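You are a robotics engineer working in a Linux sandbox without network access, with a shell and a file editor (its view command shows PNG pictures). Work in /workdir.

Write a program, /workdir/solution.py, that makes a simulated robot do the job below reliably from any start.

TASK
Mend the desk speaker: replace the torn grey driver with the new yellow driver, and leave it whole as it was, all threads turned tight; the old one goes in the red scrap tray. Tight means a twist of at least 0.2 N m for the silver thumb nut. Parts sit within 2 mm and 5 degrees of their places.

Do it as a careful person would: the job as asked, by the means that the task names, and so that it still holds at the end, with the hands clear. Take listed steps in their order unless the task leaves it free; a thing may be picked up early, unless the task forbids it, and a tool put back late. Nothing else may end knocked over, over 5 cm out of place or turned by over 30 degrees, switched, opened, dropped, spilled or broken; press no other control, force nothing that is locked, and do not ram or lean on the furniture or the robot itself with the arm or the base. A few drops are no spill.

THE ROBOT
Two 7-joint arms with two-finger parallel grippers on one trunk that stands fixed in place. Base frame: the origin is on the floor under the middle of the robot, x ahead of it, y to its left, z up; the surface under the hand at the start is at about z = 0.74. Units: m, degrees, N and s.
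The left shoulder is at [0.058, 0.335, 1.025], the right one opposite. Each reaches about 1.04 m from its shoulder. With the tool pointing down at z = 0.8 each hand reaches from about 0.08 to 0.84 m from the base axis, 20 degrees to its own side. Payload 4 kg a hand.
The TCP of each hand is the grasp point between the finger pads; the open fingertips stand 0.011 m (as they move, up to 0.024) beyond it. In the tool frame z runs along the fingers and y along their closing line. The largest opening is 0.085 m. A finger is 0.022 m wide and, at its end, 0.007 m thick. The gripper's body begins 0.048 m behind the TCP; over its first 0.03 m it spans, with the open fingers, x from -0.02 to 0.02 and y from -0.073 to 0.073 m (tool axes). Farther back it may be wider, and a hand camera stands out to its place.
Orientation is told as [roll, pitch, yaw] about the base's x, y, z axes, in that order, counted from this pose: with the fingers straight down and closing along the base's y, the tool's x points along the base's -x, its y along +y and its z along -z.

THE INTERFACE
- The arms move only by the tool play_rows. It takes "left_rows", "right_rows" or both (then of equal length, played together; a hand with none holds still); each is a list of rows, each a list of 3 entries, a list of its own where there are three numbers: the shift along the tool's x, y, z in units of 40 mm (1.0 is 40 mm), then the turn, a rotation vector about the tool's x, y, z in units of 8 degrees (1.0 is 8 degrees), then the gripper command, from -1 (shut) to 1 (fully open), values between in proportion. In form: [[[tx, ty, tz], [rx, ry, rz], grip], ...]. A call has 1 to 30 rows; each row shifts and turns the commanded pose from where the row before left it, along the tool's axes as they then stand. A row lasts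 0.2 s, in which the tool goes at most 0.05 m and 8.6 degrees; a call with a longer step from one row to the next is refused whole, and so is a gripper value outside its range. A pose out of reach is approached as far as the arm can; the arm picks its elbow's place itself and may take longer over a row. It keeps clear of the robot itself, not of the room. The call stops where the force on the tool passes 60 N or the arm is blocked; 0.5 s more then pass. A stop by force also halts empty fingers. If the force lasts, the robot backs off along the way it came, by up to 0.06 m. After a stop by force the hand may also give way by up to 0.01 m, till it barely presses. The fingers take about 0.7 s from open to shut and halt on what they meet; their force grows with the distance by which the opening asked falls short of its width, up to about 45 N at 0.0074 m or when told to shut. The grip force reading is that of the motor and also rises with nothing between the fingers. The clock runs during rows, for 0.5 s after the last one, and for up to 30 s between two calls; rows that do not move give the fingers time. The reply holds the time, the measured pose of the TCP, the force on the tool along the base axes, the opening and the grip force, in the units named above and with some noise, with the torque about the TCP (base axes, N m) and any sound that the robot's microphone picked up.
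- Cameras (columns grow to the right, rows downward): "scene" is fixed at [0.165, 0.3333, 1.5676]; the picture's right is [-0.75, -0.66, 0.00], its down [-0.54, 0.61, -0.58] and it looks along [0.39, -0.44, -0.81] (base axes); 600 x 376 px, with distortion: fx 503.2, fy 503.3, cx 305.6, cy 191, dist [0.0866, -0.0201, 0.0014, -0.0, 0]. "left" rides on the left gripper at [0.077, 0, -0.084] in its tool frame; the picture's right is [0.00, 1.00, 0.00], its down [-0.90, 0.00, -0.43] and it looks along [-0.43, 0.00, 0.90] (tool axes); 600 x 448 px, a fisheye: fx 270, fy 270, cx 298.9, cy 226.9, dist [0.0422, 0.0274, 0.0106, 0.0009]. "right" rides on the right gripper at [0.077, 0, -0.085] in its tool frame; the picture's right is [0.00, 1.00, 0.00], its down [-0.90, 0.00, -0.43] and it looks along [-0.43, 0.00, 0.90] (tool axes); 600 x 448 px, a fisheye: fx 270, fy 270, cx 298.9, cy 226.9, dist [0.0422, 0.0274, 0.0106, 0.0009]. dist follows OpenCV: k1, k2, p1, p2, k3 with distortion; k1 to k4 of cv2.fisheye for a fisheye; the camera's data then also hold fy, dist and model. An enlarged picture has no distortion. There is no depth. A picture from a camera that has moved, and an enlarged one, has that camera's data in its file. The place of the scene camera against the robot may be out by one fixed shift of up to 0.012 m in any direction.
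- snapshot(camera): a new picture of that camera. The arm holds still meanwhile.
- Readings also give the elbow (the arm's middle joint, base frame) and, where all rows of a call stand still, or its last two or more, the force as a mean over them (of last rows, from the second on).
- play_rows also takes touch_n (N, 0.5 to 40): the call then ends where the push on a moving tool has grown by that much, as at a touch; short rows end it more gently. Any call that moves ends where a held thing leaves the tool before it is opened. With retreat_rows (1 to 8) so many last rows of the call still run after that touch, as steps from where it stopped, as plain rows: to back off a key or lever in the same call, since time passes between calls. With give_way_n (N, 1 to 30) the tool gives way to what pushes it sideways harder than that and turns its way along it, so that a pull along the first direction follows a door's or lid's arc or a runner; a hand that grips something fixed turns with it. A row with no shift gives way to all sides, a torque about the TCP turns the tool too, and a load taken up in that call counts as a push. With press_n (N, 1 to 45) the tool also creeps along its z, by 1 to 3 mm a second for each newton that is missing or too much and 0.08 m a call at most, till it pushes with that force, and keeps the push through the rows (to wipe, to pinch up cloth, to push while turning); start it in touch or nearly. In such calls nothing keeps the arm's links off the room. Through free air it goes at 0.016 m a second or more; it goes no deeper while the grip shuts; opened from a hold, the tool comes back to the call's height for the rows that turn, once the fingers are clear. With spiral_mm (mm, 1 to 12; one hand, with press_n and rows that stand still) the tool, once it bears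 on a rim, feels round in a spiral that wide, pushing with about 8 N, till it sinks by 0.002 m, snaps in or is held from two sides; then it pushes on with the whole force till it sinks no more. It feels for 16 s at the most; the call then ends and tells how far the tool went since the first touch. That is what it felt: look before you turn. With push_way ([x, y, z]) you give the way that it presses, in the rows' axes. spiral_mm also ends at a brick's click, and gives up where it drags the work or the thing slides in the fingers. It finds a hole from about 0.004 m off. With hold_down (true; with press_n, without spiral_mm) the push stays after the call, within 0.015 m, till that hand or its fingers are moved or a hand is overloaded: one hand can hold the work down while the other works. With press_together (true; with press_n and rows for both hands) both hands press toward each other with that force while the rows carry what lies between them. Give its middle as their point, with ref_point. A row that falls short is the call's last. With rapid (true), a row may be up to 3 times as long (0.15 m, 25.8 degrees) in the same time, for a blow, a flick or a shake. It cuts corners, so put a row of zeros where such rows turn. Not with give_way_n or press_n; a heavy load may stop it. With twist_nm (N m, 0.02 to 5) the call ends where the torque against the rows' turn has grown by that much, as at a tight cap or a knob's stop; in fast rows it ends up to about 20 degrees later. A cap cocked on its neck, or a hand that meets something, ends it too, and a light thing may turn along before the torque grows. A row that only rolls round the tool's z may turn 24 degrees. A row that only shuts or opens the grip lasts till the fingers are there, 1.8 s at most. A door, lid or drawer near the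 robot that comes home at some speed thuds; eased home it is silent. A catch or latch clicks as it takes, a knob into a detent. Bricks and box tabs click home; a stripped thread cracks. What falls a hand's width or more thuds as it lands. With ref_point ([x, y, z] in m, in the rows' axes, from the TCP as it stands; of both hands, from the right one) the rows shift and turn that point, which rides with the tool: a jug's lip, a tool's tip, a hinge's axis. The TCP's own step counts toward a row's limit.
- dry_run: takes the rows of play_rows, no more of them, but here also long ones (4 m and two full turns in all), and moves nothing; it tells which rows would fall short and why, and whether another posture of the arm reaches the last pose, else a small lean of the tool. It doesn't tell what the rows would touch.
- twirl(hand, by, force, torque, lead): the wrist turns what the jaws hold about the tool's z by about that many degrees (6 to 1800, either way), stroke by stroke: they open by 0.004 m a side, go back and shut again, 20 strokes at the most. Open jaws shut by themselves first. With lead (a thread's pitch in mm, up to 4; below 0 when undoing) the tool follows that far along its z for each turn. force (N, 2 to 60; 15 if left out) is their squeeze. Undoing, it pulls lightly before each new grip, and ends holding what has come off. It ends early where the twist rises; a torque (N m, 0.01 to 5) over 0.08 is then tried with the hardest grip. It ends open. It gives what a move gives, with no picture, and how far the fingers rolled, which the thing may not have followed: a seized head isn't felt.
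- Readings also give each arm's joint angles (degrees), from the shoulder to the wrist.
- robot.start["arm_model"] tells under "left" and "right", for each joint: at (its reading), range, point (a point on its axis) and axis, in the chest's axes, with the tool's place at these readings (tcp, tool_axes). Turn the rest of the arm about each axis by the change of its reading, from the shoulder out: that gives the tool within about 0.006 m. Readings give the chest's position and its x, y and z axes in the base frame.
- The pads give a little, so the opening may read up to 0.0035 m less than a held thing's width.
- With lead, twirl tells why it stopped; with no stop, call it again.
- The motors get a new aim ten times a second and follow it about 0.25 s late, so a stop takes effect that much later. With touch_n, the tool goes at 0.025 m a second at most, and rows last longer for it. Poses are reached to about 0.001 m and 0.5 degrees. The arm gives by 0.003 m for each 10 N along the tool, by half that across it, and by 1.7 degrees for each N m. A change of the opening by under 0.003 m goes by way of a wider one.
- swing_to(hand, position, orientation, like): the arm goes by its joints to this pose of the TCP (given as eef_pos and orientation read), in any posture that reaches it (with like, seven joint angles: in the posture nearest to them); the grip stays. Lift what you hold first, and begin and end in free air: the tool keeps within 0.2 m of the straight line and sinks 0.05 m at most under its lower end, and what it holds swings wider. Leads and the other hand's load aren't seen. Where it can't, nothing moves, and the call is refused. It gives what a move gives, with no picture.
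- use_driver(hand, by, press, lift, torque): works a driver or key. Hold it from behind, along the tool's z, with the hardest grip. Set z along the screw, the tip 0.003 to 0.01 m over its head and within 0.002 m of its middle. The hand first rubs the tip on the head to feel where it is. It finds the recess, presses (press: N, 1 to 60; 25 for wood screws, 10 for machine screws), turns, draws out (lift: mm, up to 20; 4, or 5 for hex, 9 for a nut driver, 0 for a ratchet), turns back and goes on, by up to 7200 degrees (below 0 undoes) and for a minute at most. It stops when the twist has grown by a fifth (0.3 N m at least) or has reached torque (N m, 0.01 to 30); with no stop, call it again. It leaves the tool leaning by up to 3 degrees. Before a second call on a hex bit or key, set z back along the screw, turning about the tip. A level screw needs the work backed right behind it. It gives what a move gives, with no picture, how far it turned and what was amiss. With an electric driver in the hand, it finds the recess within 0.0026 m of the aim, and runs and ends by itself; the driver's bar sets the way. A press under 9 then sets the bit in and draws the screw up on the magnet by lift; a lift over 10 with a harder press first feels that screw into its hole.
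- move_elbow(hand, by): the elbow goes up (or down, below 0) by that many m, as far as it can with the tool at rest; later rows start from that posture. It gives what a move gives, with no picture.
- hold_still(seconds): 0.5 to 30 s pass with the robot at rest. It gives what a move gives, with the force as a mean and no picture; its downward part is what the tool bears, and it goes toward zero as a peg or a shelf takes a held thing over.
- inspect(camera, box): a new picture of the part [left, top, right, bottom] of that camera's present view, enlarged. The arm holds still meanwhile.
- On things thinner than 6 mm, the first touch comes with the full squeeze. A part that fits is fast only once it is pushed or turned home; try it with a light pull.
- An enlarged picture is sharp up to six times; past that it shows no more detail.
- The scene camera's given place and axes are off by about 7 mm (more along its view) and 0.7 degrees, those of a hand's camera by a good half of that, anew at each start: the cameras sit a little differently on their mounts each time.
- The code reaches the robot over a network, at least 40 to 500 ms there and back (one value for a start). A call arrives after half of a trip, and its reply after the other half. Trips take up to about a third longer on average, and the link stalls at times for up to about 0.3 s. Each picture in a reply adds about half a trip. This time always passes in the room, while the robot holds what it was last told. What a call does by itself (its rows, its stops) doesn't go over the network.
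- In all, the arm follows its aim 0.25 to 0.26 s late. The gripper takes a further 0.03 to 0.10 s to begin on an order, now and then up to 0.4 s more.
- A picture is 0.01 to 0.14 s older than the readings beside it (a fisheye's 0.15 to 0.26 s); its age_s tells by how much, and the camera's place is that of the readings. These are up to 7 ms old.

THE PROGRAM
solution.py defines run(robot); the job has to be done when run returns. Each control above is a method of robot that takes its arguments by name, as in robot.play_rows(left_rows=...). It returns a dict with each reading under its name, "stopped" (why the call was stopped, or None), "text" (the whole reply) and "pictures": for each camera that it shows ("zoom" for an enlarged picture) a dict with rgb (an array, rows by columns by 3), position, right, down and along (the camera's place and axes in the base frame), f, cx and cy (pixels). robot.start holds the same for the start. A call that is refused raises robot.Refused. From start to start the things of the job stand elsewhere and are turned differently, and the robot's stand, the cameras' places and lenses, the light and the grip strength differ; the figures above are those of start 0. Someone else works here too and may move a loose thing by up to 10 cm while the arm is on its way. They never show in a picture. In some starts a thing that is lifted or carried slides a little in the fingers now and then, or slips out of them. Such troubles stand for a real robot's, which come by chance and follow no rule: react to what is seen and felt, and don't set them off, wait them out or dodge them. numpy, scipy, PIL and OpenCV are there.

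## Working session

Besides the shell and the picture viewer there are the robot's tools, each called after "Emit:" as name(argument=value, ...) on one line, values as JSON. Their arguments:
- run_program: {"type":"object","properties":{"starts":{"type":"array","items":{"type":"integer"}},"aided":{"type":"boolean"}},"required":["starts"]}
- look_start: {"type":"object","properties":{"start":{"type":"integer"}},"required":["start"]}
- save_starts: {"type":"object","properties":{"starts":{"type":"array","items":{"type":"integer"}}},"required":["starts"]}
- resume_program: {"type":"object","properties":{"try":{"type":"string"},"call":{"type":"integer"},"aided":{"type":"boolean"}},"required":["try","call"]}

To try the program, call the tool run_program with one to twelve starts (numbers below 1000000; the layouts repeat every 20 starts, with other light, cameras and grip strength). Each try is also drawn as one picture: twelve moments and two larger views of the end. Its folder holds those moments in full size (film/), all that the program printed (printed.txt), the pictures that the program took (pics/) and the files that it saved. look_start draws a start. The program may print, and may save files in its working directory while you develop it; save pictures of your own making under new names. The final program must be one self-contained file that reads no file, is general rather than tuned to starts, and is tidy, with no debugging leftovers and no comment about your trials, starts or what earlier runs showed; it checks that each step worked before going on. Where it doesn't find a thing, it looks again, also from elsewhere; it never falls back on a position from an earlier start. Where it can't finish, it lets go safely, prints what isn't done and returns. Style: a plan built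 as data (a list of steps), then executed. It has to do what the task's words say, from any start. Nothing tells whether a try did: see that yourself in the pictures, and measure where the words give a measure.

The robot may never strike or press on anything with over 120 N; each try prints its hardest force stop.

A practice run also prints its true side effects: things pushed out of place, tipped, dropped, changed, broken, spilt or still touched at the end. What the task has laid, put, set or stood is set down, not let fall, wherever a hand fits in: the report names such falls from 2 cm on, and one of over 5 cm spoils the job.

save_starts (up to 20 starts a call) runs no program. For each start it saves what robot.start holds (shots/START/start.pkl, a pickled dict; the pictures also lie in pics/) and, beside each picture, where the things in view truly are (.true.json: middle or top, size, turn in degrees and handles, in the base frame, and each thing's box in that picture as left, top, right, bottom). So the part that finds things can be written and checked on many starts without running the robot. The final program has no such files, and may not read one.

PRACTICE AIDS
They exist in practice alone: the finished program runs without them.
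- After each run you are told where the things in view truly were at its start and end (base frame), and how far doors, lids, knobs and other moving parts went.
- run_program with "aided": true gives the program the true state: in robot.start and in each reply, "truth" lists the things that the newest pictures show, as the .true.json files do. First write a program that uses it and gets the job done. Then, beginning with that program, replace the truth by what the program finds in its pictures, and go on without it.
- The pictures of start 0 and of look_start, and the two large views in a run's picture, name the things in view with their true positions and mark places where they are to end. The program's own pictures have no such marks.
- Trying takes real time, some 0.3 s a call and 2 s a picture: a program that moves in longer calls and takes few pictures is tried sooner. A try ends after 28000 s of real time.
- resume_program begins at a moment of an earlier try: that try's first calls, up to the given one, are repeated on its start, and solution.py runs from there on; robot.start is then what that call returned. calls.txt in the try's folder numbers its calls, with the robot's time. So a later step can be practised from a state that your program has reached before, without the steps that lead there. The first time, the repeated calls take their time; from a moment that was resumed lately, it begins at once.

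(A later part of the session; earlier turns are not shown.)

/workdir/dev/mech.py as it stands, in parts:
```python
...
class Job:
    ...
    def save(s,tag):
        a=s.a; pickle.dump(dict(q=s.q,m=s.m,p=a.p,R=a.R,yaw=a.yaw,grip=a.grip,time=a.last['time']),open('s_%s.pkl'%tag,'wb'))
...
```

```bash
cd /workdir; cat src/d_bench.py
```

```text
# ---------------------------------------------------------------- room on the bench

FREE_YAWS = (-335, -190)  # counted from the bearing; they keep the wrist off its stops and the elbow inboard
SLACK = 0.013             # the open fingers stand this much wider than the thing they take
LEAFLET_SLOPE = 2.75


def hand_discs(width, tilt=0, offset=0, twist=0):
    """Discs that bound the open hand and its line of sight: height over the fingertips, x and y in the tool's axes, radius."""
    half = (width + SLACK) / 2
    side = [(0.002, 0, half, 0.012), (0.03, 0, half + 0.018, 0.016), (0.055, 0, 0.055, 0.022)]
    middle = [(0.03, 0.02, 0, 0.012), (0.06, 0.04, 0, 0.015), (0.085, 0.08, 0, 0.03), (0.085, 0, 0, 0.05),
              (0.17, 0, 0, 0.075), (0.33, 0, 0, 0.075)]
    cos, sin = heading(tilt)
    return [(h * cos + x * sin - (r - 0.011) * abs(sin), *turned(-twist)[:2, :2] @ (x * cos - h * sin + offset, y), r)
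            for h, x, y, r in side + [(h, x, -y, r) for h, x, y, r in side] + middle]


def in_reach(places, slant):
    """Whether the wrist is neither too near to the shoulder nor too far, nor out at the wall, given the way it slants."""
    wrist = places[..., :2] - SHOULDER + 0.31 * slant
    distance, outward = np.linalg.norm(wrist, axis=-1), np.minimum(places[..., 1] - SHOULDER[1], 0.07) - wrist[..., 1]
    return (distance > 0.28) & (distance < 0.68) & (outward < 0.01)


class Bench:
    """A map of the table top, made from the pictures."""
    CELL = 0.005

    def __init__(self):
        xs, ys = np.arange(0.05, 1.0, self.CELL), np.arange(-0.9, 0.55, self.CELL)
        self.points = np.dstack(np.broadcast_arrays(xs[:, None], ys, TABLE))
        self.mat, self.bare, self.ever_bare = np.zeros((3, len(xs), len(ys)), bool)

    def update(self, view, mount):
        """Note where a view shows the bare mat, or the bare wood beside it."""
        colours = chart(view, mount, self.points)
        seen = colours["seen"] & (np.linalg.norm(self.points - view.position, axis=-1) < 0.62)
        mat = ndimage.binary_opening(colours["bare"], np.ones((3, 3)))
        self.mat |= mat & seen
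        bare = ndimage.binary_closing(mat | (colours["wood"] & (self.past_mat() > -0.015)), np.ones((1, 4)))
        self.bare[seen] = bare[seen]
        self.ever_bare |= bare & seen

    def past_mat(self):
        """How far each column of the map lies to the right of the mat."""
        return (np.argmax(self.mat.sum(0) > 20) - np.arange(self.mat.shape[1])) * self.CELL

    def open_ground(self, boxes):
        """Where the map has shown bare ground, or a low one of these boxes, or the rim of a tall one."""
        ground = self.ever_bare.copy()
        for pose, size in boxes:
            ground |= covers(pose, np.add(size, 0.04), self.points)
        return ndimage.binary_closing(ground, iterations=4)

    def cells(self, places):
        """The map's indices of some places."""
        cells = np.round((places[..., :2] - self.points[0, 0, :2]) / self.CELL).astype(int)
        return tuple(np.moveaxis(np.clip(cells, 0, np.array(self.mat.shape) - 1), -1, 0))

    def strays(self, view, mount, boxes, colour):
        """Places on open ground where a view shows a patch of some colour that isn't one of these boxes."""
        points = ndimage.zoom(self.points, (2, 2, 1), order=1)
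        colours = chart(view.without([(pose, np.add(size, 0.004)) for pose, size in boxes], mount), mount, points)
        ground = ndimage.binary_erosion(self.open_ground(boxes), iterations=2)[self.cells(points)]
        patches = ground & colours["seen"] & colours[colour] & ~colours["wood"]
        labels, count = ndimage.label(ndimage.gaussian_filter(1.0 * patches, 2) > 0.42)
        return [points[labels == label].mean(0) for label in range(1, count + 1)]

    def heights(self, boxes):
        """How tall things stand, given the known ones as poses and sizes.

        What has never shown as bare is taken to be tall, and to lean back as a standing leaflet does.
        The wall is a little way past the mat.
        """
        known, ground = 1.0 * (self.past_mat() > 0.16), self.ever_bare.copy()
        for pose, size in boxes:
            known = np.maximum(known, size[2] * covers(pose, size, self.points))
            ground |= covers(pose, np.add(size, 0.03), self.points)
        rows = np.arange(len(ground))[:, None]
        last = np.maximum.accumulate(np.where(ground, rows, -1), axis=0)
        slope = np.where(last < 0, 0, np.minimum(LEAFLET_SLOPE * self.CELL * (rows - last), 0.27))
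        return np.maximum(known, ndimage.grey_opening(slope, (1, 4)))

    def clearance(self, heights, discs, tip, places, yaws):
        """The least distance of the discs from anything as tall as they are, by yaw and place."""
        def room(free):
            return (ndimage.distance_transform_edt(free) - ndimage.distance_transform_edt(~free)) * self.CELL

        rooms = {rise: room(heights <= max(tip + rise, 0)) for rise in {disc[0] for disc in discs}}
        least = np.inf
        for rise, x, y, radius in discs:
            centres = places + (y * heading(yaws + 90) - x * heading(yaws)).T[:, None]
            least = np.minimum(least, rooms[rise][self.cells(centres)] - radius)
        return least

    def best_yaw(self, boxes, kind, pose, wish):
        """The yaw that leaves the hand room at a thing and lies closest to a wish."""
        yaws = bearing(pose) + np.arange(FREE_YAWS[0], FREE_YAWS[1] + 1, 5)
        heights = self.heights([*boxes, (pose, (*kind.size[:2], 0))])
        room = self.clearance(heights, hand_discs(kind.size[1]), pose[2] + kind.grip - TABLE, pose[None, :2], yaws)
        return yaws[np.argmax(np.minimum(room[:, 0], 0.02) - 2e-5 * abs(yaws - wish))]

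    def plots(self, boxes, kinds, near, wish, stances):
        """A place of bare mat for each of these kinds of thing, as a pose with the hand's yaw; None if there is none.

        The hand can take each of these stances there: a tilt, an offset along the tool's x and a twist.
        """
        heights = np.maximum(self.heights(boxes), np.where(self.ever_bare, 0.02, 0.001) * ~self.bare)
        places = self.points[::2, ::2, :2][(self.bare & self.mat)[::2, ::2]]
        yaws = np.arange(-390.0, -60.0, 10)
        relative = yaws[:, None] - bearing(places.T)
        allowed = np.all([in_reach(places, heading(tilt)[1] * heading(yaws + twist).T[:, None]) for tilt, _, twist in stances], 0)
        cost = np.linalg.norm(places - near[:2], axis=1) + 3e-4 * abs(yaws - wish)[:, None]
        cost[~allowed | (places[:, 1] > 0.17) | (relative < FREE_YAWS[0]) | (relative > FREE_YAWS[1])] = np.inf
        found = []
        for kind in kinds:
            length, width, _ = kind.size
            body = [(-kind.grip, x * (length - width) / 2, 0, width / 2 + 0.004) for x in (-1, 0, 1)]
            discs = [disc for stance in stances for disc in hand_discs(width, *stance)] + body
            room = self.clearance(heights, discs, kind.grip, places, yaws)
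            on_mat = self.clearance(1.0 * ~self.mat, body, kind.grip, places, yaws)
            total = np.where(room > 0.003, cost - 12 * np.minimum(room, 0.024) - 5 * np.minimum(on_mat, 0.01), np.inf)
            if not np.isfinite(total).any():
                found.append(None)
                continue
            turn, place = np.unravel_index(total.argmin(), total.shape)
            found.append(np.array([*places[place], TABLE, 0, 0, yaws[turn]]))
            heights = np.maximum(heights, 0.02 * covers(found[-1], (length + 0.01, width + 2 * SLACK), self.points))
        return found


# ---------------------------------------------------------------- getting at fallen parts

FORWARD, BACK = -30, 50   # the hand's utmost tilts near the table
WAY_YAWS = (-340, -130)   # the yaws, counted from the bearing, at which the hand can come


@dataclass
class Way:
    """How the hand comes at a fallen part."""
    tip: np.ndarray    # the point between the closed fingertips
    yaw: float
    tilt: float
    cant: float
    width: float       # of what they close on
    opening: float
    rank: float        # how much speaks against it
    leaving: float = 0  # the tilt at which the part is then set down

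    @property
    def lean(self):
        return lean_for(self.tip, self.tip[2] + 0.03)

    @property
    def axes(self):
        return attitude(self.tip, self.yaw, self.lean, self.tilt, self.cant)

    @property
    def reachable(self):
        return np.hypot(self.tilt, self.cant) < 6 or in_reach(self.tip, -self.axes[:2, 2])

    def resembles(self, other):
        return np.linalg.norm(self.tip - other.tip) < 0.012 and np.linalg.norm(self.axes - other.axes) < 0.5

    def body(self):
        """Points all over the hand."""
        back, x, y, side = np.meshgrid(np.arange(0, 0.066, 0.005), np.linspace(-1, 1, 5), (0, 0.5, 1), (-1, 1))
        x = x * np.interp(back, (0.025, 0.045), (0.011, 0.0195))
        y = side * (self.opening / 2 + y * np.interp(back, (0.003, 0.025, 0.045), (0.008, 0.015, 0.031)))
        blocks = [np.array([x, y, back]), np.mgrid[-0.02:0.02:5j, -0.07:0.07:15j, 0.065:0.1:3j],
                  np.mgrid[-0.04:0.04:9j, -0.04:0.04:9j, 0.095:0.33:8j], np.mgrid[0.05:0.1:6j, -0.025:0.025:6j, 0.09:0.13:3j]]
        return self.tip + np.hstack([block.reshape(3, -1) for block in blocks]).T * (1, 1, -1) @ self.axes.T


def round_ways(kind, pose):
    """Ways to take a round part by its band, as deep as the ground allows; at best they turn it more nearly upright."""
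    yaws = nearest(pose[5], bearing(pose) + WAY_YAWS[0] + 2.5, 5) + np.arange(0, np.ptp(WAY_YAWS), 5)
    askew = np.round(abs(nearest(yaws - pose[5], 0)))
    if pose[4] == UPSIDE_DOWN:
        turns, moves = [(yaws, FORWARD, BACK)], [yaws]
    elif pose[4]:
        turns = [(yaws[askew == 0], 0, BACK), (yaws[askew == 180], BACK + FORWARD, FORWARD)]
        moves = [yaws[askew % 180 == 0], yaws[askew % 180 == 90], yaws[askew % 90 != 0]]
    else:
        turns, moves = [], [yaws]
    radii, heights, rise = section(kind, pose[4])
    band, width = (0.0, 2 * np.interp(0, heights, radii)) if pose[4] else (kind.grip + 0.004, kind.size[1])
    dodges = [(move, tilt, tilt) for move in moves for tilt in (0, 12, -12, 24, -24)]
    for rank, (choice, tilt, leaving) in enumerate(turns + dodges):
        cos, sin = heading(tilt)
        sidestep = -0.004 * np.sign(tilt) * (tilt == leaving)
        depth = min(0.004, (rise + band - 0.0007 - (0.011 + abs(sidestep)) * abs(sin)) / cos)
        for yaw in choice:
            endwise = pose[4] % 180 and abs(nearest(yaw - pose[5], 0, 180)) > 2
            tip = pose[:3] + (0, 0, band) + attitude(pose, yaw, 0, tilt, 0) @ (sidestep, 0, depth)
            yield Way(tip, yaw, tilt, 0, width, width + SLACK + 0.01 * bool(endwise), rank, leaving)


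def next_stances(pose, way):
    """The stances in which the hand will come to turn a toppled round part that it has only moved so far."""
    if not pose[4] or way.tilt != way.leaving:
        return []
    if pose[4] == UPSIDE_DOWN:
        return [(FORWARD, 0, 0)]
    return [(0, 0, pose[5] - way.yaw), (BACK + FORWARD, 0, pose[5] - way.yaw + 180)]


def flat_ways(kind, pose):
    """Ways to take a flat part across its width, however it slants."""
    _, width, height = kind.size
    for end, dodge, along, depth in product((0, 180), (0, 15, -15, 30, -30, 45), (0, 0.018, -0.018, 0.036, -0.036),
                                            {0.007, min(0.007, height)}):
        axes = axes_of(pose) @ turned(end, dodge)
        cant, tilt, yaw = angles(axes)
        tip = placed(np.array([along, 0, height - depth + 0.011 * abs(heading(dodge)[1])]), pose)
        yaw = nearest(yaw, bearing(tip) + np.mean(WAY_YAWS))
        if WAY_YAWS[0] < yaw - bearing(tip) < WAY_YAWS[1]:
            rank = (abs(dodge) + abs(tilt)) / 30 + abs(along) / 0.018 + 0.01 / depth
            yield Way(tip, yaw, tilt, cant, width, width + SLACK, rank, dodge)


def pressing_ways(point):
    """Ways to set the shut fingertips on a point."""
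    for yaw, tilt in product(bearing(point) + np.arange(*WAY_YAWS, 10), (0, 12, -12, 24, -24)):
        yield Way(point + (0, 0, 0.011 * abs(heading(tilt)[1])), yaw, tilt, 0, 0, 0, abs(tilt) / 12)


def room_for(points, solids):
    """How far each set of points keeps from the table and from some solids; a square one stands for a round one.

    Height counts tenfold, since the hand feels its way down.
    """
    room = 10 * (points[..., 2] + 0.001 - TABLE)
    for pose, size in solids:
        local = abs((points[..., :2] - pose[:2]) @ turned(pose[5])[:2, :2])
        aside = np.linalg.norm(local, axis=-1) - size[0] / 2 if size[0] == size[1] else (local - np.divide(size[:2], 2)).max(-1)
        room = np.minimum(room, np.maximum(aside, 10 * (points[..., 2] + 0.001 - pose[2] - size[2])))
    return room.min(-1)
```

```bash
cd /workdir; sed -n 1,430p src/e_job.py
```

```text
# ---------------------------------------------------------------- the job

HOLE, STUD_A, STUD_B = -0.024, 0.023, -0.071  # places along the cabinet
CRUISE = STUD_TOP + 0.02   # what is lowest on the hand travels at this height
LOOKOUT = TABLE + 0.3
HOME = (0.55, -0.25, 1.1)  # a place in free air at which the upper arm leans well forward
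STOW = (0.33, 0.42, 1.08)  # where the left hand waits
HANDOVER = (0.42, -0.02, 0.99)
WIDE, CLOSE = (130, 30, 470, 370), (150, 80, 450, 380)
PITCH = 0.001 / 360        # rise of a nut for each degree
THREAD = 0.0061            # rise at which a nut leaves its thread
STROKE = (-350, -130)      # yaws, counted from the bearing, between which a nut is turned
SPAN = STROKE[1] - STROKE[0]
HARD, LIGHT, AJAR = 0.0, 0.0225, 0.034  # openings asked of the fingers at a nut
LOAD = 0.006               # aiming this much too low leans on a nut, so that the cabinet can't turn along
CHANCE, SIGHTED = 0.35, 0.38  # the score that anything may get, and the most by which one sighting counts above it
TIGHT = 0.24               # the twist that is asked for, and the reading's noise


@dataclass(eq=False)
class Part:
    name: str
    kind: Kind
    along: float            # its place along the cabinet
    seat: float             # height of its underside there
    fitted: bool = True     # whether it is on the cabinet
    pose: np.ndarray = None  # where it was last known to lie otherwise
    laid: bool = False      # whether it has been put down there on purpose
    lost: bool = False      # whether it has fallen or been moved from there
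    tumbled: bool = False   # whether it may have turned over since it was last looked at
    raised: float = 0.0     # how far a nut stands above its seat

    @property
    def width(self):
        return self.kind.size[1]

    @property
    def drop(self):
        """How far its underside hangs below the TCP."""
        return self.kind.grip + fingertip(self.width)


def make_parts():
    return {part.name: part for part in (
        Part("clamp plate", PLATE, HOLE, TABLE + 0.078),
        Part("grille", GRILLE, HOLE, TABLE + 0.082),
        Part("inner nut", NUT, STUD_A, TABLE + 0.1),
        Part("outer nut", NUT, STUD_B, TABLE + 0.1),
        Part("inner washer", WASHER, STUD_A, TABLE + 0.091),
        Part("outer washer", WASHER, STUD_B, TABLE + 0.091),
        Part("old driver", OLD_DRIVER, HOLE, TABLE + 0.042),
        Part("new driver", NEW_DRIVER, HOLE, TABLE + 0.042, fitted=False))}


class Job:
    def __init__(self, robot):
        self.robot = robot
        self.hand, self.left = Hand(robot, "right", robot.start), Hand(robot, "left", robot.start)
        self.parts, self.bench = make_parts(), Bench()
        self.mount = np.zeros(6)
        self.cabinet = self.tray = self.across = None
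        self.held = self.grasp = self.hang = None  # the held part, its place in the tool's axes and its depth below the TCP
        self.misses, self.bad_plots, self.last_drag = [], [], np.zeros(3)

    # ---- what is where

    def on_cabinet(self, along, z):
        return np.array([*(self.cabinet[:2] + along * heading(self.cabinet[5])), z, 0, 0, self.cabinet[5]])

    def seat(self, part):
        return self.on_cabinet(part.along, part.seat + np.clip(part.raised, 0, THREAD))

    def lying(self, but=None):
        return [part for part in self.parts.values()
                if part.pose is not None and not part.lost and part not in (but, self.held)]

    def boxes(self, but=None):
        """Poses and sizes of the known things on the bench."""
        return [(self.cabinet, CABINET.size), (self.on_cabinet(HOLE, TABLE), (0.125, 0.06, 0.091)), (self.tray, TRAY.size),
                *((self.on_cabinet(stud, TABLE), (0.026, 0.026, 0.115)) for stud in (STUD_A, STUD_B)),
                *((part.pose, np.add(part.kind.size, (0.03, 0.03, 0)) if part.kind is NEW_DRIVER else part.kind.size)
                  for part in self.lying(but))]

    def fixtures(self):
        """The cabinet with what is on it and the tray's walls, more finely than their boxes."""
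        walls = [(np.array([*(self.tray[:2] + 0.058 * heading(yaw)), TABLE, 0, 0, yaw]), (0.004, 0.12, 0.03))
                 for yaw in self.tray[5] + np.arange(0, 360, 90)]
        return [(self.cabinet, CABINET.size), *walls,
                *((self.on_cabinet(stud, TABLE), (0.009, 0.009, STUD_TOP - TABLE)) for stud in (STUD_A, STUD_B)),
                *((self.seat(part), part.kind.size) for part in self.parts.values() if part.fitted)]

    def crosswise(self):
        """The yaw at which the fingers close across the cabinet; always the same one of the two."""
        self.across = nearest(self.cabinet[5], bearing(self.cabinet) - 245 if self.across is None else self.across, 180)
        return self.across

    def yaw_at(self, pose, part, wish):
        """The yaw at which the hand has the most room for a part at a pose."""
        if part.kind.symmetry:
            return nearest(pose[5], np.clip(pose[5], bearing(pose) - 255, bearing(pose) - 250), 180)
        return self.bench.best_yaw(self.boxes(part), part.kind, pose, wish)

    # ---- looking

    def held_pose(self):
        return np.array([*(self.hand.position + self.hand.tool @ self.grasp), 0, 0, self.hand.yaw])

    def look(self, box=None):
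        """A picture without what the hand holds."""
        held = [(self.held_pose(), np.add(self.held.kind.size, (0.008, 0.008, 0)))] if self.held else []
        return self.hand.view(box).without(held, self.mount)

    def map_bench(self, view):
        self.bench.update(view.without([(self.cabinet, (0.2, 0.11, 0.1))], self.mount), self.mount)

    def spot(self, view, kind, around, reach, floor=TABLE, but=None):
        """The pose of a thing of this kind near a place, or None. Parts laid aside don't count, but for one."""
        for pose, score in search(view, self.mount, kind, around, reach, floor):
            twin = any(part.kind is kind and part.laid and apart(part.pose, pose) < 0.01 for part in self.lying(but))
            if score > (0.45 if kind is CABINET else 0.62) and not twin:
                pose, _, share = fit([view], kind.outline, pose, (0.005, 0.005, 0, 0, 0, 4 * bool(kind.symmetry)), self.mount)
                if share > (0.3 if kind is TRAY else 0.5):
                    return pose
        return None

    def vantages(self, around):
        """Views from above round a place, one after another."""
        for x, y, yaw in ((0.47, 0, -185), (0.5, -0.15, -330), (0.47, 0.15, -260), (0.39, 0, -330), (0.4, -0.12, -250),
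                          (0.5, 0.1, -185), (0.39, 0.08, -320), (0.5, -0.1, -185)):
            xy = np.array([x, np.clip(around[1] + y, -0.42, 0.12)])
            self.travel(xy, LOOKOUT, bearing(xy) + yaw)
            yield self.look()

    def circuit(self, around):
        """Views toward a place from all sides, one after another."""
        for side in range(180, 540, 45):
            eye = around[:2] + 0.19 * heading(bearing(around) + side)
            yaw = np.clip(nearest(side + 180, -250), -345, -160)
            xy = np.clip(eye + LENS[0] * heading(bearing(eye) + yaw), (0.28, -0.45), (0.65, 0.18))
            xy = SHOULDER + np.clip(apart(xy, SHOULDER), 0.3, 0.68) * heading(bearing(xy))
            self.travel(xy, np.interp(xy[0], (0.42, 0.55), (LOOKOUT - 0.08, LOOKOUT)), bearing(xy) + yaw)
            view = self.look()
            self.map_bench(view)
            yield view

    def find(self, kinds, around, earlier=()):
        """Look down from one vantage after another until these kinds of thing are all seen."""
        found, views = {}, []
        for newest in self.vantages(around):
            views.append(newest)
            for kind in kinds:
                for view in (newest, *earlier):
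                    if found.get(kind) is None:
                        found[kind] = self.spot(view, kind, newest.tcp, 0.42)
            if all(pose is not None for pose in found.values()):
                return [found[kind] for kind in kinds], views
        raise Trouble(f"the {' and the '.join(kind.name for kind in kinds if found[kind] is None)} can't be found")

    def sight_cabinet(self, view):
        """Bring the cabinet's pose up to date from a close view."""
        view = view.without([(self.on_cabinet(HOLE, CABINET_TOP), (0.124, 0.06, 0.021)),
                             (self.on_cabinet(STUD_A, CABINET_TOP), (0.026, 0.026, 0.05))], self.mount)
        for spread, reaches in ((0.003, (0.003, 0.0015, 0.001)), (0.01, (0.012, 0.008, 0.004, 0.002, 0.001))):
            pose, _, share = fit([view], CABINET.outline, self.cabinet, (spread, spread, 0, 0, 0, 500 * spread),
                                 self.mount, reaches=reaches)
            if share > 0.65:
                self.cabinet = pose
                return
        raise Trouble("the cabinet isn't where it was")

    # ---- moving

    def take_posture(self):
        """Bring the shoulder round if it leans backward; it would run into its stop as the elbow comes inboard."""
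        hand = self.hand
        if hand.read("joint angles")[1] < 0:
            hand.play(hand.line(z=HOME[2], lean=0, tilt=0, cant=0))
            hand.swing(HOME, -210, (10, 35, 0, 65, 0, 80, -40))

    def travel(self, xy, z, yaw, tilt=0):
        """Go up, over the work and down to a pose, and come to rest there."""
        self.take_posture()
        hand, rows = self.hand, []
        cruise = CRUISE + (self.hang if self.held else 0.024)
        if hand.tilt or hand.cant:
            rows += hand.line(z=max(hand.aim[2], cruise), step=0.02)
        if hand.aim[2] < cruise - 0.002 or rows:
            rows += hand.line(z=cruise, lean=lean_for(hand.aim, cruise), tilt=0, cant=0, step=0.035)
        if abs(yaw - hand.yaw) > 45 + 160 * apart(xy, hand.aim):
            rows += hand.roll(yaw + bearing(hand.aim) - bearing(xy))
        rows += hand.line(xy, max(z, cruise), yaw, lean_for(xy, max(z, cruise)))
        if z < cruise:
            rows += hand.line(z=z, lean=lean_for(xy, z), tilt=tilt, step=0.022)
        hand.move(rows + hand.wait(3))

    def holds(self, part):
        return self.hand.gap > 0.008 if part.lost else part.width - 0.004 < self.hand.gap < part.width + 0.002

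    def above_seat(self, part, yaw):
        self.travel(self.seat(part), CRUISE + 0.024, yaw)
        view = self.look(CLOSE)
        self.sight_cabinet(view)
        return view

    def above_lying(self, part, wish):
        """Bring the open hand over a part on the bench, following it if it has been shifted."""
        for _ in range(3):
            guess = part.pose
            self.travel(guess, guess[2] + part.kind.size[2] + 0.028 + fingertip(part.width), self.yaw_at(guess, part, wish))
            seen = self.spot(self.look(CLOSE), part.kind, guess, 0.04, guess[2], part)
            if seen is None:
                break
            part.pose = np.array([*seen[:5], nearest(seen[5], self.hand.yaw, 180)])
            if apart(seen, guess) < 0.015 and not (part.kind.symmetry and abs(part.pose[5] - self.hand.yaw) > 10):
                return
        part.lost = True
        raise Trouble(f"the {part.name} isn't where it was seen")

    def lower_over(self, part, pose, yaw):
        """Let the open fingers down round a part, feeling for anything in the way."""
        hand = self.hand
        hand.move(hand.line(pose, pose[2] + part.kind.size[2] + 0.006 + fingertip(part.width), yaw, step=0.02), trust=0.5)
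        if hand.play(hand.line(pose, pose[2] + part.drop, step=0.005), touch_n=6):
            raise Trouble(f"the fingers met something over the {part.name}")

    def fetch(self, part):
        """Take a part from wherever it is, and lift it clear."""
        hand = self.hand
        hand.opening = part.width + SLACK
        if part.fitted:
            self.above_seat(part, self.crosswise())
            pose, yaw = self.seat(part), self.crosswise()
        else:
            self.above_lying(part, self.crosswise())
            pose, yaw = part.pose, part.pose[5] if part.kind.symmetry else hand.yaw
        self.lower_over(part, pose, yaw)
        self.lift(part, pose)

    def lift(self, part, pose, sag=0.0):
        hand = self.hand
        hand.move(hand.wait(1, HARD), trust=0)
        if not self.holds(part):
            raise Trouble(f"the fingers haven't closed on the {part.name}")
        self.held, self.grasp, self.hang = part, (pose[:3] - hand.position) @ hand.tool * (1, 0, 1), part.drop + sag
        if pose[2] > TABLE + 0.04:
            low = hand.aim[2]
            stop = hand.play(hand.line(z=max(STUD_TOP + 0.003 + self.hang, low + 0.01), step=0.005) + hand.wait(3), touch_n=9)
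            if (stop or hand.read("ft_force")[2] < -5) and self.holds(part):
                hand.play(hand.line(z=low, step=0.003), touch_n=20)
                self.held = None
                raise Trouble(f"the {part.name} sticks")
        part.fitted, part.laid, part.pose = False, False, pose
        part.raised = THREAD if part.kind is NUT else 0.0
        self.check_held()

    def check_held(self):
        if not self.holds(self.held):
            raise Trouble(f"the {self.held.name} has left the fingers")

    def set_down(self, pose):
        """Set the held part down by touch and let go of it."""
        hand, part = self.hand, self.held
        self.check_held()
        touched = hand.play(hand.line(z=pose[2] + part.drop - 0.016, step=0.003), touch_n=3)
        self.check_held()
        if not touched:
            raise Trouble(f"the {part.name} finds nothing to stand on")
        part.pose, part.laid = np.array([*self.held_pose()[:2], pose[2], 0, 0, hand.yaw]), True
        self.let_go()

    def let_go(self):
        hand, self.held = self.hand, None
        hand.move(hand.wait(1, hand.gap + SLACK) + hand.line(z=hand.aim[2] + 0.02, step=0.02))

    def lay_aside(self, tilt=0, later=()):
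        """Lay the held part on free mat, leaving room to take it again and for those still to come off."""
        part = self.held
        queue = [other for other in self.parts.values()
                 if other is part or other.fitted and other.kind in (PLATE, GRILLE) and not part.lost]
        boxes = self.boxes() + [(plot, (0.04, 0.04, 0.01)) for plot in self.bad_plots]
        offset = (turned(0, tilt) @ TOOL_DOWN @ self.grasp)[0] * bool(part.lost and part.kind.symmetry)
        stances = {(0, 0, 0), (tilt, offset, 0), *later}
        plots = self.bench.plots(boxes, [other.kind for other in queue], self.seat(part), self.hand.yaw, stances)
        plot = plots[queue.index(part)]
        if plot is None:
            raise Trouble(f"there is no room for the {part.name}")
        self.bad_plots.append(plot)
        self.travel(plot[:2] - offset * heading(plot[5]), TABLE + self.hang + 0.012, plot[5], tilt)
        self.bad_plots.pop()
        self.set_down(plot)

    def insert(self, part, yaw):
        """Bring the held part over its seat by sight, and down onto it by touch."""
        hand, rest = self.hand, self.seat(part)[2]
        for _ in range(3):
            self.travel(self.seat(part), STUD_TOP + 0.01 + part.drop, yaw)
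            self.check_held()
            view = hand.view(CLOSE)
            seen, _, share = fit([view], part.kind.outline, self.held_pose(),
                                 (0.003, 0.003, 0, 0, 0, 3 * bool(part.kind.symmetry)), self.mount, reaches=(0.003, 0.0015, 0.001))
            seen = seen if share > 0.35 else self.held_pose()
            self.sight_cabinet(view.without([(seen, np.add(part.kind.size, (0.006, 0.006, 0)))], self.mount))
            xy = self.seat(part)[:2] + hand.position[:2] - seen[:2]
            turn = nearest(self.cabinet[5] - seen[5], 0, 180) if part.kind.symmetry else 0
            mouth = TABLE + 0.075 if part.kind is NEW_DRIVER else STUD_TOP + 0.003
            hand.move(hand.line(xy, yaw=hand.yaw + turn) + hand.line(z=mouth + part.drop, step=0.01) + hand.wait(), trust=0.8)
            hand.play(hand.line(xy, rest + part.drop - 0.004, step=0.004), touch_n=5)
            self.check_held()
            if self.held_pose()[2] > rest + 0.003:
                hand.play(hand.wait(), trust=1.0, press_n=6, spiral_mm=3)
                self.check_held()
            if abs(self.held_pose()[2] - rest) < 0.0025 and apart(hand.position, xy) < 0.0035:
                part.fitted, part.pose = True, None
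                return
            hand.play(hand.line(z=mouth + part.drop, step=0.005), touch_n=9)
        raise Trouble(f"the {part.name} doesn't go into its place")

    # ---- fallen parts

    def hideouts(self, part, view):
        """Places where a lost part may be: what a view shows on open ground, and the things that it may lie on."""
        strays = self.bench.strays(view, self.mount, self.boxes(), part.kind.colour)
        strays.sort(key=lambda place: apart(place, part.pose))
        flats = [other.pose for other in self.lying() if other.kind.symmetry]
        places = [part.pose, *strays[:6], self.tray, self.on_cabinet(0.05, TABLE), self.on_cabinet(-0.05, TABLE), *flats]
        return [place for place in places if apart(place, part.pose) < 0.35]

    def resting_places(self, part, around, reach):
        """A grid round a place, at the heights at which a part would come to rest there."""
        steps = np.arange(-reach, reach, 0.0015)
        places = np.stack(np.meshgrid(around[0] + steps, around[1] + steps, TABLE), -1).reshape(-1, 3)
        free = self.bench.open_ground(self.boxes())[self.bench.cells(places)]
        free &= ~covers(self.tray, (0.126, 0.126), places) | covers(self.tray, (0.1, 0.1), places)
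        others = [(self.seat(other) if other.fitted else other.pose, other.kind.size)
                  for other in self.parts.values() if other is not part]
        for pose, size in [(self.cabinet, CABINET.size), (self.tray, (0.12, 0.12, 0.004)), *others]:
            if size[1] > part.width:
                places[:, 2] = np.maximum(places[:, 2], (pose[2] + size[2]) * covers(pose, size, places))
            else:
                free &= ~covers(pose, np.multiply(size, 0.8), places)
        return places[free]

    def examine(self, part, view, around, reach):
        """Enlarge a place in a view. Gives how well a lost part is seen there, and its pose."""
        places = self.resting_places(part, around, reach)
        places = places[view.shows(places, self.mount)]
        if not len(places):
            return 0.0, None
        corners = np.array([(x, y, z) for x in (-0.6, 0.6) for y in (-0.6, 0.6) for z in (0, 1)])
        pixels = view.project(places[:, None] + corners * (part.kind.size[0], part.kind.size[0], part.width), self.mount)
        box = np.clip([pixels.min((0, 1)), pixels.max((0, 1))], 0, view.rgb.shape[1::-1])
        return recognise(self.look(box.astype(int).ravel().tolist()), self.mount, part.kind, places)

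    def hunt_round(self, part):
        """The pose of a lost round part, or None. It has to be seen from two sides at least; red on red counts little."""
        sightings, weight, best = [], 0.0, None
        for side, view in enumerate(self.circuit(part.pose)):
            places = [(pose, 0.015) for _, pose in leads(sightings)[:3]] + [(place, 0.054) for place in self.hideouts(part, view)]
            for place, reach in places:
                score, pose = self.examine(part, view, place, reach)
                if score > CHANCE:
                    doubt = 2 * CHANCE if part.kind is WASHER and covers(self.tray, (0.18, 0.18), pose) else CHANCE
                    sightings.append((np.clip(score - doubt, 0.001, SIGHTED) / (1 + self.misses_at(pose) / 2), side, pose))
                    weight, best = leads(sightings)[0]
                if weight > 1.8 * SIGHTED:
                    return best
        return best if weight > SIGHTED else None

    def hunt_flat(self, part):
        """The pose of a lost flat part, or None."""
        views, steps = list(self.circuit(part.pose)), np.arange(-0.2, 0.2, 0.004)
        axes = part.pose[0] + steps, part.pose[1] + steps, TABLE + np.arange(-0.004, 0.16, 0.004)
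        grid = np.stack(np.meshgrid(*axes, indexing="ij"), -1)
        ground = self.bench.open_ground(self.boxes())[self.bench.cells(grid)]
        score, pose = locate(views, self.mount, part.kind, grid, ground, self.cabinet)
        facing = [view for view in views if (view.position - pose[:3]) @ axes_of(pose)[:, 2] > 0.1]
        fitted, _, share = fit(facing, part.kind.outline, pose, (0.002, 0.002, 0.002, 3, 3, 3), self.mount,
                               reaches=(0.003, 0.002, 0.0015))
        if share > 0.5:
            pose = fitted
        elif score < 0.38:
            return None
        lowest = placed(np.insert(part.kind.outline[:, :2], 2, 0, 1), pose)[:, 2].min()
        return pose + (0, 0, np.clip(TABLE - lowest, 0.0005, 0.002), 0, 0, 0)

    def hunt(self, part):
        """Look for a lost part from all sides of where it was lost; if that is in vain, round its seat the next time."""
        self.hand.opening = 0.085
        pose = self.hunt_flat(part) if part.kind.symmetry else self.hunt_round(part)
        if pose is None:
            part.pose = self.seat(part)
            raise Trouble(f"the {part.name} can't be found")
        part.pose = pose
        return pose

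    def misses_at(self, pose):
        """How often the hand has failed to take something at a place."""
        return sum(apart(place, pose) < 0.012 for place, _ in self.misses)

    def room(self, points):
        """How far each set of points keeps from everything on the bench; it matters less to brush a loose part."""
        known = [*self.boxes(), *((part.pose, part.kind.size) for part in self.parts.values() if part.lost)]
        unknown = self.bench.heights([(pose, (*size[:2], 0)) for pose, size in known])[self.bench.cells(points)]
        beside = np.where(unknown > 0, (points[..., 2] - TABLE - unknown) / LEAFLET_SLOPE - 0.003, 1).min(-1)
        loose = room_for(points, [(part.pose, part.kind.size) for part in self.lying()])
        return np.min([room_for(points, self.fixtures()), beside, np.maximum(loose, 0.4 * loose)], 0)

    def best_way(self, ways):
        """Of these ways, the best untried one that the arm can reach, or None; and the room that it leaves."""
        ways = [way for way in ways if way.reachable and not any(way.resembles(tried) for _, tried in self.misses)]
        if not ways:
            return None, -1.0
        rooms = self.room(np.array([way.body() for way in ways]))
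        costs = [0.01 * way.rank + 2e-5 * abs(way.yaw - self.crosswise()) for way in ways]
        best = np.argmax(100 * np.minimum(rooms, 0.003) + np.minimum(rooms, 0.015) - costs)
        return ways[best], rooms[best]

    def come_at(self, way, beyond):
        """Bring the fingers along their axis to a way's point, feeling for anything in the way. Gives how far they fall short."""
        hand = self.hand
        goal = way.tip - way.axes[:, 2] * fingertip(way.width)
        start, end = goal - 0.04 * way.axes[:, 2], goal + beyond * way.axes[:, 2]
        hand.opening = way.opening
        self.travel(start, max(start[2], CRUISE + 0.024 + 0.06 * np.hypot(*way.axes[:2, 2])), way.yaw)
        hand.move(hand.line(lean=way.lean, tilt=way.tilt, cant=way.cant) + hand.wait(2))
        hand.play(hand.line(z=start[2], step=0.005) + hand.line(end, end[2], step=0.005), touch_n=6)
        return np.linalg.norm(goal - hand.position)
```

```bash
cd /workdir; sed -n 431,860p src/e_job.py
```

```text
    def take_fallen(self, part, pose, way):
        self.misses.append((pose, way))
        if self.come_at(way, 0.002 if part.kind.symmetry else 0.0005) > 0.006:
            raise Trouble(f"the fingers met something over the {part.name}")
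        slant = max(np.hypot(*axes_of(pose)[2, :2]), abs(heading(way.leaving)[1])) if part.kind.symmetry else 1.0
        self.lift(part, pose, (part.kind.size[0] / 2 + apart(way.tip, pose)) * slant)
        self.misses.clear()

    def drag(self, part, pose, plain):
        """Draw a part to where the plain way of taking it has room, with the shut fingertips pressed on it."""
        hand = self.hand
        shifts = np.array([(*(far * heading(way)), 0) for far in (0.035, 0.055) for way in range(0, 360, 15)])
        rim = placed(np.insert(part.kind.outline[:, :2], 2, 0, 1), pose) * (1, 1, 0) + (0, 0, TABLE + 0.003)
        paths = self.room(rim + shifts[:, None, None] * np.linspace(0.25, 1, 4)[:, None, None]).min(1)
        rooms = self.room(plain.body() + shifts[:, None] + (0, 0, 0.002))
        distances = np.linalg.norm(pose[:2] + shifts[:, :2] - SHOULDER, axis=1)
        scores = np.minimum(rooms, 0.012) + 2 * np.minimum(paths, 0) - 0.3 * np.maximum(abs(distances - 0.48) - 0.14, 0)
        if self.misses_at(pose):
            scores -= 8 * np.maximum(shifts @ self.last_drag, 0)
        shift = self.last_drag = shifts[scores.argmax()]
        way, _ = self.best_way(pressing_ways(placed(np.array([0, 0, part.kind.size[2]]), pose) + 0.1 * shift))
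        if way is None:
            raise Trouble(f"the fingers can't get at the {part.name}")
        self.misses.append((pose, way))
        if self.come_at(way, 0.008) < 0.015:
            hand.play(hand.line(hand.aim + shift, step=0.004), trust=1.0, press_n=3)
            part.pose = pose + (*shift, 0, 0, 0)
        hand.play(hand.line(z=hand.aim[2] + 0.02, lean=lean_for(hand.aim, hand.aim[2] + 0.03), step=0.01))

    def feel_at_seat(self, part):
        """Take a part out and lay it aside, if it has fallen into its seat or is caught on the way there."""
        hand = self.hand
        hand.opening = min(0.085, 1.5 * part.width)
        seat = self.seat(part)
        self.travel(seat, CRUISE + 0.024, self.crosswise())
        hand.play(hand.line(seat, seat[2] + part.drop, step=0.005), touch_n=6)
        if hand.position[2] < seat[2] + part.drop + 0.008:
            hand.move(hand.wait(1, part.width - 0.008), trust=0)
            if hand.gap > part.width - 0.003:
                self.lift(part, seat)
                return self.lay_aside()
            hand.move(hand.wait(1, min(0.085, 1.5 * part.width)))

    def retrieve(self, part):
        """Find a lost part and lay it upright on the mat, turning it a part of the way at a time."""
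        flat = bool(part.kind.symmetry)
        if not flat and apart(part.pose, self.seat(part)) < 0.06:
            self.feel_at_seat(part)
        for _ in range(10):
            pose = self.hunt(part)
            ways, tries = list((flat_ways if flat else round_ways)(part.kind, pose)), self.misses_at(pose)
            way, room = self.best_way(ways)
            if pose[2] < TABLE + 0.04 and (tries % 2 == 0 if room < -0.003 else tries % 3 == 2):
                self.drag(part, pose, min(ways, key=lambda way: way.rank))
                continue
            if way is None:
                raise Trouble(f"the fingers can't get at the {part.name}")
            self.take_fallen(part, pose, way)
            self.lay_aside(way.leaving, () if flat else next_stances(pose, way))
            if flat or not pose[4]:
                part.lost, part.tumbled = False, part.kind is GRILLE
                return
        raise Trouble(f"the {part.name} doesn't get back onto the mat")

    def face_down(self, grille):
        """Whether the grille lies face down, as a slanting look along it tells."""
        self.hand.opening = 0.085
        self.above_lying(grille, self.hand.yaw)
        view = self.look(CLOSE)
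        return bars_sunk(view, self.mount, fit([view], GRILLE.outline, grille.pose, (0.003, 0.003, 0, 0, 0, 2), self.mount)[0])

    def turn_over(self, part):
        """Hand one end of a flat part to the left hand, which gives it half a turn, and take it back."""
        hand, left = self.hand, self.left
        self.fetch(part)
        self.travel(HANDOVER, HANDOVER[2], -270)
        hand.move(hand.wait(3), trust=1.0)
        end, level = hand.aim + hand.tool @ self.grasp + (0, part.kind.size[0] / 2, part.kind.size[2] / 2), hand.aim[2]
        posture, left.opening = left.read("joint angles"), 0.035
        try:
            left.move(left.line(end + (0, 0.07, 0), end[2], cant=-90) + left.wait(5), trust=1.0)
            left.move(left.line(end, end[2], step=0.005), touch_n=6)
            left.move(left.wait(1, HARD), trust=0)
            if left.gap < part.kind.size[2] / 2:
                raise Trouble(f"the left hand hasn't closed on the {part.name}")
            hand.move(hand.wait(1, 0.085) + hand.line(z=level + 0.07, step=0.02), trust=0)
            left.move(left.roll(left.yaw + 180, step=12) + left.wait(2), trust=0)
            hand.move(hand.line(z=level - 0.002, step=0.005), trust=0, touch_n=6)
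            hand.move(hand.wait(1, HARD), trust=0)
        finally:
            left.play(left.wait(1, 0.035))
            left.play([left.row(left.aim + (0, 0.025, 0), left.axes) for _ in range(4)])
            left.swing(STOW, 0, posture)
        self.check_held()
        self.lay_aside()

    def face_up(self, grille):
        for _ in range(3):
            if not self.face_down(grille):
                grille.tumbled = False
                return
            self.turn_over(grille)
        raise Trouble("the grille doesn't come face up")

    # ---- turning nuts

    def reach_nut(self, nut, end):
        """Bring the open fingers round a nut on its stud, unless they are there."""
        hand = self.hand
        if apart(hand.aim, self.seat(nut)) > 0.004 or hand.aim[2] > STUD_TOP + nut.drop:
            hand.opening = nut.width + SLACK
            self.above_seat(nut, bearing(self.seat(nut)) + STROKE[end])
            self.lower_over(nut, self.seat(nut), hand.yaw)

    def grip_nut(self, nut, by, opening):
        """Close on a nut with room in the wrist to turn it by some degrees."""
        hand, seat = self.hand, self.seat(nut)
        low, high = bearing(seat) + np.array(STROKE)
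        rows = []
        if not low - 5 < hand.yaw + by < high + 5:
            rows = hand.wait(1, AJAR) + hand.line(seat, seat[2] + nut.drop) + hand.roll(high if by < 0 else low) + hand.wait()
        if rows or hand.opening != opening:
            hand.move(rows + hand.wait(1, opening), trust=0.15)
        if not self.holds(nut):
            raise Trouble(f"the fingers haven't closed on the {nut.name}")

    def stroke(self, nut, by, opening=LIGHT, **options):
        """Turn a nut by some degrees, below 0 down its thread. Tells whether the turn ended early."""
        hand, pressing = self.hand, "press_n" in options
        self.grip_nut(nut, by, opening)
        start = hand.yaw
        stop = hand.play(hand.roll(start + by, 0 if pressing else by * PITCH), trust=1.0 if pressing else 0.15, **options)
        nut.raised += (hand.yaw - start) * PITCH
        return bool(stop)

    def lean_on(self, depth):
        self.hand.move(self.hand.line(z=self.hand.aim[2] - depth, step=0.002), trust=0)

    def comes_off(self):
        """A light pull, bit by bit: whether the gripped nut follows it."""
        hand = self.hand
        hand.move(hand.wait(1, HARD), trust=0)
        low = hand.position[2]
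        for _ in range(8):
            hand.move(hand.line(z=hand.aim[2] + 0.002) + hand.wait(3), trust=0)
            if hand.read("ft_force")[2] < -4.5:
                break
            if hand.position[2] > low + 0.004:
                return True
        hand.move(hand.line(z=hand.aim[2] - 0.002), trust=0)
        return False

    def bear(self, nut):
        """Turn a nut down until the twist rises. Gives the degrees that this took."""
        self.reach_nut(nut, 1)
        start = nut.raised
        for _ in range(16):
            if self.stroke(nut, -SPAN, twist_nm=0.08):
                turn, nut.raised = (start - nut.raised) / PITCH, 0.0
                return turn
        raise Trouble(f"the {nut.name} doesn't come to bear")

    def ease(self, nut, by):
        """Turn a nut back by some degrees and let go of it."""
        count = int(np.ceil(by / SPAN))
        for _ in range(count):
            self.stroke(nut, by / count, HARD)
        self.hand.move(self.hand.wait(1, AJAR))

    # ---- the steps

    def stow_left_hand(self):
        self.left.move(self.left.line(STOW, STOW[2]))

    def survey(self):
        """Find the cabinet, the tray and the new driver, and map the free mat."""
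        starts = [View(self.robot.start["pictures"][hand.side], hand.position, hand.tool, hand.gap)
                  for hand in (Hand(self.robot, side, self.robot.start) for side in ("left", "right"))]
        around = self.spot(starts[1], CABINET, self.hand.position, 0.45)
        (self.cabinet, self.tray, self.parts["new driver"].pose), views = self.find(
            [CABINET, TRAY, NEW_DRIVER], self.hand.position if around is None else around, starts)
        for view in starts + views:
            self.map_bench(view)

    def calibrate(self):
        """Learn how the camera sits on the hand, from views of the cabinet from several sides."""
        views = []
        for along, z, yaw in ((0, 0.27, -185), (STUD_B, 0.16, -160), (0, 0.22, -250), (STUD_A, 0.156, STROKE[0])):
            xy = self.cabinet[:2] + along * heading(self.cabinet[5])
            self.travel(xy, TABLE + z, bearing(xy) + yaw)
            views.append(self.look(WIDE))
        pose, mount, share = fit(views, CABINET.outline, self.cabinet, (0.01, 0.01, 0, 0, 0, 3), np.zeros(6),
                                 (0.004, 0.004, 0.006, 0.5, 0.5, 0.5), (0.012, 0.008, 0.005, 0.003, 0.002, 0.001, 0.001))
        if share < 0.75:
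            raise Trouble("the views of the cabinet don't agree")
        self.cabinet, self.mount = pose, mount

    def unscrew(self, nut):
        hand = self.hand
        if nut.fitted:
            self.reach_nut(nut, 0)
            self.map_bench(self.look())
            self.grip_nut(nut, SPAN, HARD)
            self.lean_on(LOAD)
            hand.move(hand.roll(hand.yaw + 60, step=12), trust=0)
            self.lean_on(-LOAD)
            nut.raised += 60 * PITCH
            self.stroke(nut, SPAN - 60)
            for _ in range(17):
                self.stroke(nut, SPAN)
                if nut.raised > THREAD - 0.0003 and self.comes_off():
                    break
            else:
                raise Trouble(f"the {nut.name} doesn't come off")
            self.lift(nut, np.array([*self.seat(nut)[:2], hand.position[2] - nut.drop, 0, 0, 0]))
            self.lay_aside()
        self.remove(nut)

    def remove(self, part):
        if not part.laid:
            self.fetch(part)
            self.map_bench(self.look())
            self.lay_aside()

    def scrap(self, part):
        if not part.laid or apart(part.pose, self.tray) > 0.03:
            self.fetch(part)
            self.put_in_tray(part)
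        self.travel(part.pose, CRUISE + 0.024, self.hand.yaw)
        view = self.look()
        tray, seen = self.spot(view, TRAY, part.pose, 0.05), self.spot(view, part.kind, part.pose, 0.05, TABLE + 0.004, part)
        if tray is None or seen is None or apart(seen, tray) > 0.04:
            part.lost = True
            raise Trouble(f"the {part.name} isn't seen in the tray")

    def put_in_tray(self, part):
        for _ in range(3):
            goal = self.tray + (0, 0, 0.004, 0, 0, 0)
            boxes = [box for box in self.boxes() if box[0] is not self.tray]
            yaw = self.bench.best_yaw([*boxes, (self.tray, (0.12, 0.12, 0))], part.kind, goal, self.hand.yaw)
            self.travel(goal, CRUISE + part.drop, yaw)
            self.check_held()
            seen = self.spot(self.look(), TRAY, goal, 0.15)
            self.tray = self.find([TRAY], goal)[0][0] if seen is None else seen
            if apart(self.tray, goal) < 0.025:
                break
        else:
            raise Trouble("the tray isn't where it was seen")
        z = goal[2] + part.drop + 0.016
        outward = part.drop * np.sin(np.radians(lean_for(self.tray, z))) * heading(bearing(self.tray))
        self.hand.move(self.hand.line(self.tray[:2] - outward) + self.hand.line(z=z, lean=lean_for(self.tray, z), step=0.022))
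        self.set_down(goal)

    def sits(self, part):
        """Whether a part is seen in its place on the cabinet."""
        view = self.above_seat(part, self.hand.yaw)
        seat = self.seat(part)
        seen, _, share = fit([view], part.kind.outline, seat, (0.003, 0.003, 0, 0, 0, 2 * bool(part.kind.symmetry)),
                             self.mount, reaches=(0.003, 0.0015, 0.001))
        return share > 0.3 and apart(seen, seat) < 0.003

    def check(self, part):
        if not self.sits(part):
            raise Trouble(f"the {part.name} doesn't look seated")

    def install(self, part):
        if not (part.fitted and self.sits(part)):
            self.fetch(part)
            self.insert(part, self.crosswise())
            self.let_go()
            self.check(part)

    def start_nut(self, nut):
        """Set a nut on its stud and turn it until the thread holds it."""
        hand = self.hand
        if nut.fitted:
            self.reach_nut(nut, 1)
        else:
            self.fetch(nut)
            self.insert(nut, bearing(self.seat(nut)) + STROKE[1])
            self.held = None
        for _ in range(3):
            for _ in range(3):
                self.stroke(nut, -160, press_n=3)
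            if not self.comes_off():
                return
            nut.raised = THREAD
            hand.play(hand.line(z=nut.seat + THREAD + nut.drop - 0.002, step=0.002), touch_n=3)
        raise Trouble(f"the thread doesn't take the {nut.name}")

    def run_down(self, nut):
        """Turn a nut down to just short of its washer; alone it would tip the plate."""
        self.reach_nut(nut, 1)
        while nut.raised > 0.001:
            if self.stroke(nut, -SPAN, twist_nm=0.08):
                nut.raised = 0.0
                return self.ease(nut, 660)
        self.hand.move(self.hand.wait(1, AJAR))

    def level(self, outer, inner):
        """Bring both nuts close to bearing with the plate level; it rocks on the driver's rim.

        If the inner nut bears soon after the outer one was eased, it has been holding its end down.
        """
        for _ in range(4):
            self.bear(outer)
            self.ease(outer, 220)
            turn = self.bear(inner)
            self.ease(inner, 45 if turn > 100 else 440)
            if 100 < turn < 800:
                return
        raise Trouble("the plate doesn't come level")

    def tighten(self, nut):
        """Turn a nut home in small steps, reading the twist after each."""
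        hand, twists = self.hand, [0.0, 0.0]
        self.bear(nut)
        self.grip_nut(nut, -110, HARD)
        self.lean_on(LOAD)
        while len(twists) < 24 and twists[1] < TIGHT + 0.08:
            hand.move(hand.roll(hand.yaw - 5) + hand.wait(2), trust=0)
            twists = sorted([*twists, hand.read("wrist_torque")[2]], reverse=True)
        self.lean_on(-LOAD / 2)
        hand.move(hand.wait(1, AJAR))
        if twists[1] < TIGHT:
            raise Trouble(f"the {nut.name} doesn't get tight")

    def withdraw(self):
        hand = self.hand
        if self.held:
            hand.play(hand.line(z=TABLE + self.held.drop - 0.002, step=0.005), touch_n=3)
            self.let_go()
        self.travel(hand.aim, LOOKOUT, hand.yaw)

    # ---- when a step fails

    def free_hand(self):
        """Get back to an empty hand and a fresh picture of the bench."""
        hand = self.hand
        hand.follow(1.0)
        if self.held and not self.holds(self.held):
            self.held.pose, self.held.lost, self.held.laid = np.array([*hand.position[:2], TABLE, 0, 0, 0]), True, False
            self.held = None
        if not self.held:
            hand.play(hand.wait(1, min(hand.gap + SLACK, 0.085)))
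        if self.cabinet is not None:
            with suppress(Trouble):  # a fallen part may hide its marks
                (self.cabinet,), views = self.find([CABINET], self.cabinet)
                self.map_bench(views[-1])
        if self.held:
            self.lay_aside()

    def recover(self):
        self.free_hand()
        for part in self.parts.values():
            if part.lost:
                self.retrieve(part)
            if part.tumbled:
                self.face_up(part)

    def give_up(self):
        """Put down what is held and take the hand away, as far as that can be done."""
        for action in (self.free_hand, self.withdraw):
            try:
                action()
            except (Trouble, self.robot.Refused) as trouble:
                print(f"While stopping: {trouble}")


ATTEMPTS = 10
PLAN = [
    (Job.stow_left_hand,),
    (Job.survey,),
    (Job.calibrate,),
    (Job.unscrew, "inner nut"),
    (Job.unscrew, "outer nut"),
    (Job.remove, "inner washer"),
    (Job.remove, "outer washer"),
    (Job.remove, "grille"),
    (Job.remove, "clamp plate"),
    (Job.scrap, "old driver"),
    (Job.install, "new driver"),
    (Job.install, "clamp plate"),
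    (Job.install, "grille"),
    (Job.install, "inner washer"),
    (Job.install, "outer washer"),
    (Job.start_nut, "inner nut"),
    (Job.run_down, "inner nut"),
    (Job.start_nut, "outer nut"),
    (Job.level, "outer nut", "inner nut"),
    (Job.tighten, "outer nut"),
    (Job.tighten, "inner nut"),
    (Job.check, "inner nut"),
    (Job.check, "outer nut"),
    (Job.withdraw,),
]


def describe(action, *names):
    return f"{action.__name__.replace('_', ' ')} {' and '.join(names)}".strip()


def perform(job, action, *names):
    """Do one step, with a fresh look before each further attempt. Tells whether it worked."""
    for attempt in range(ATTEMPTS):
        try:
            if attempt:
                job.recover()
            action(job, *(job.parts[name] for name in names))
            return True
        except (Trouble, job.robot.Refused) as trouble:
            print(f"{describe(action, *names)}: {trouble}")
    return False


def run(robot):
    job = Job(robot)
    for index, step in enumerate(PLAN):
        if not perform(job, *step):
            job.give_up()
            print("Not done: " + "; ".join(describe(*left) for left in PLAN[index:]))
            return
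    print("The speaker is mended.")
```

```bash
cd /workdir; ls runs/045_start8 runs/046_start10; ls runs/045_start8/* | head; ls shots | tr '\n' ' '
```

```text
runs/045_start8:
pics

runs/046_start10:
pics
000_left.json
000_left.png
000_right.json
000_right.png
000_scene.json
000_scene.png
0 1 10 100 101 102 103 104 105 106 107 108 109 11 110 111 112 113 114 115 116 117 118 119 12 13 14 15 16 17 18 19 2 3 4 5 6 7 8 9 
```

```bash
cd /workdir; python3 -c "
from PIL import Image
ims=[Image.open(f'runs/{d}/pics/000_{c}.png').convert('RGB') for d in ('045_start8','046_start10') for c in ('scene','right')]
W=Image.new('RGB',(1800,1344))
for i,im in enumerate(ims):
    im=im.resize((900,int(im.height*1.5)))
    W.paste(im,((i%2)*900,(i//2)*672))
W.save('/tmp/m.png')
"
```

```text
(no output)
```

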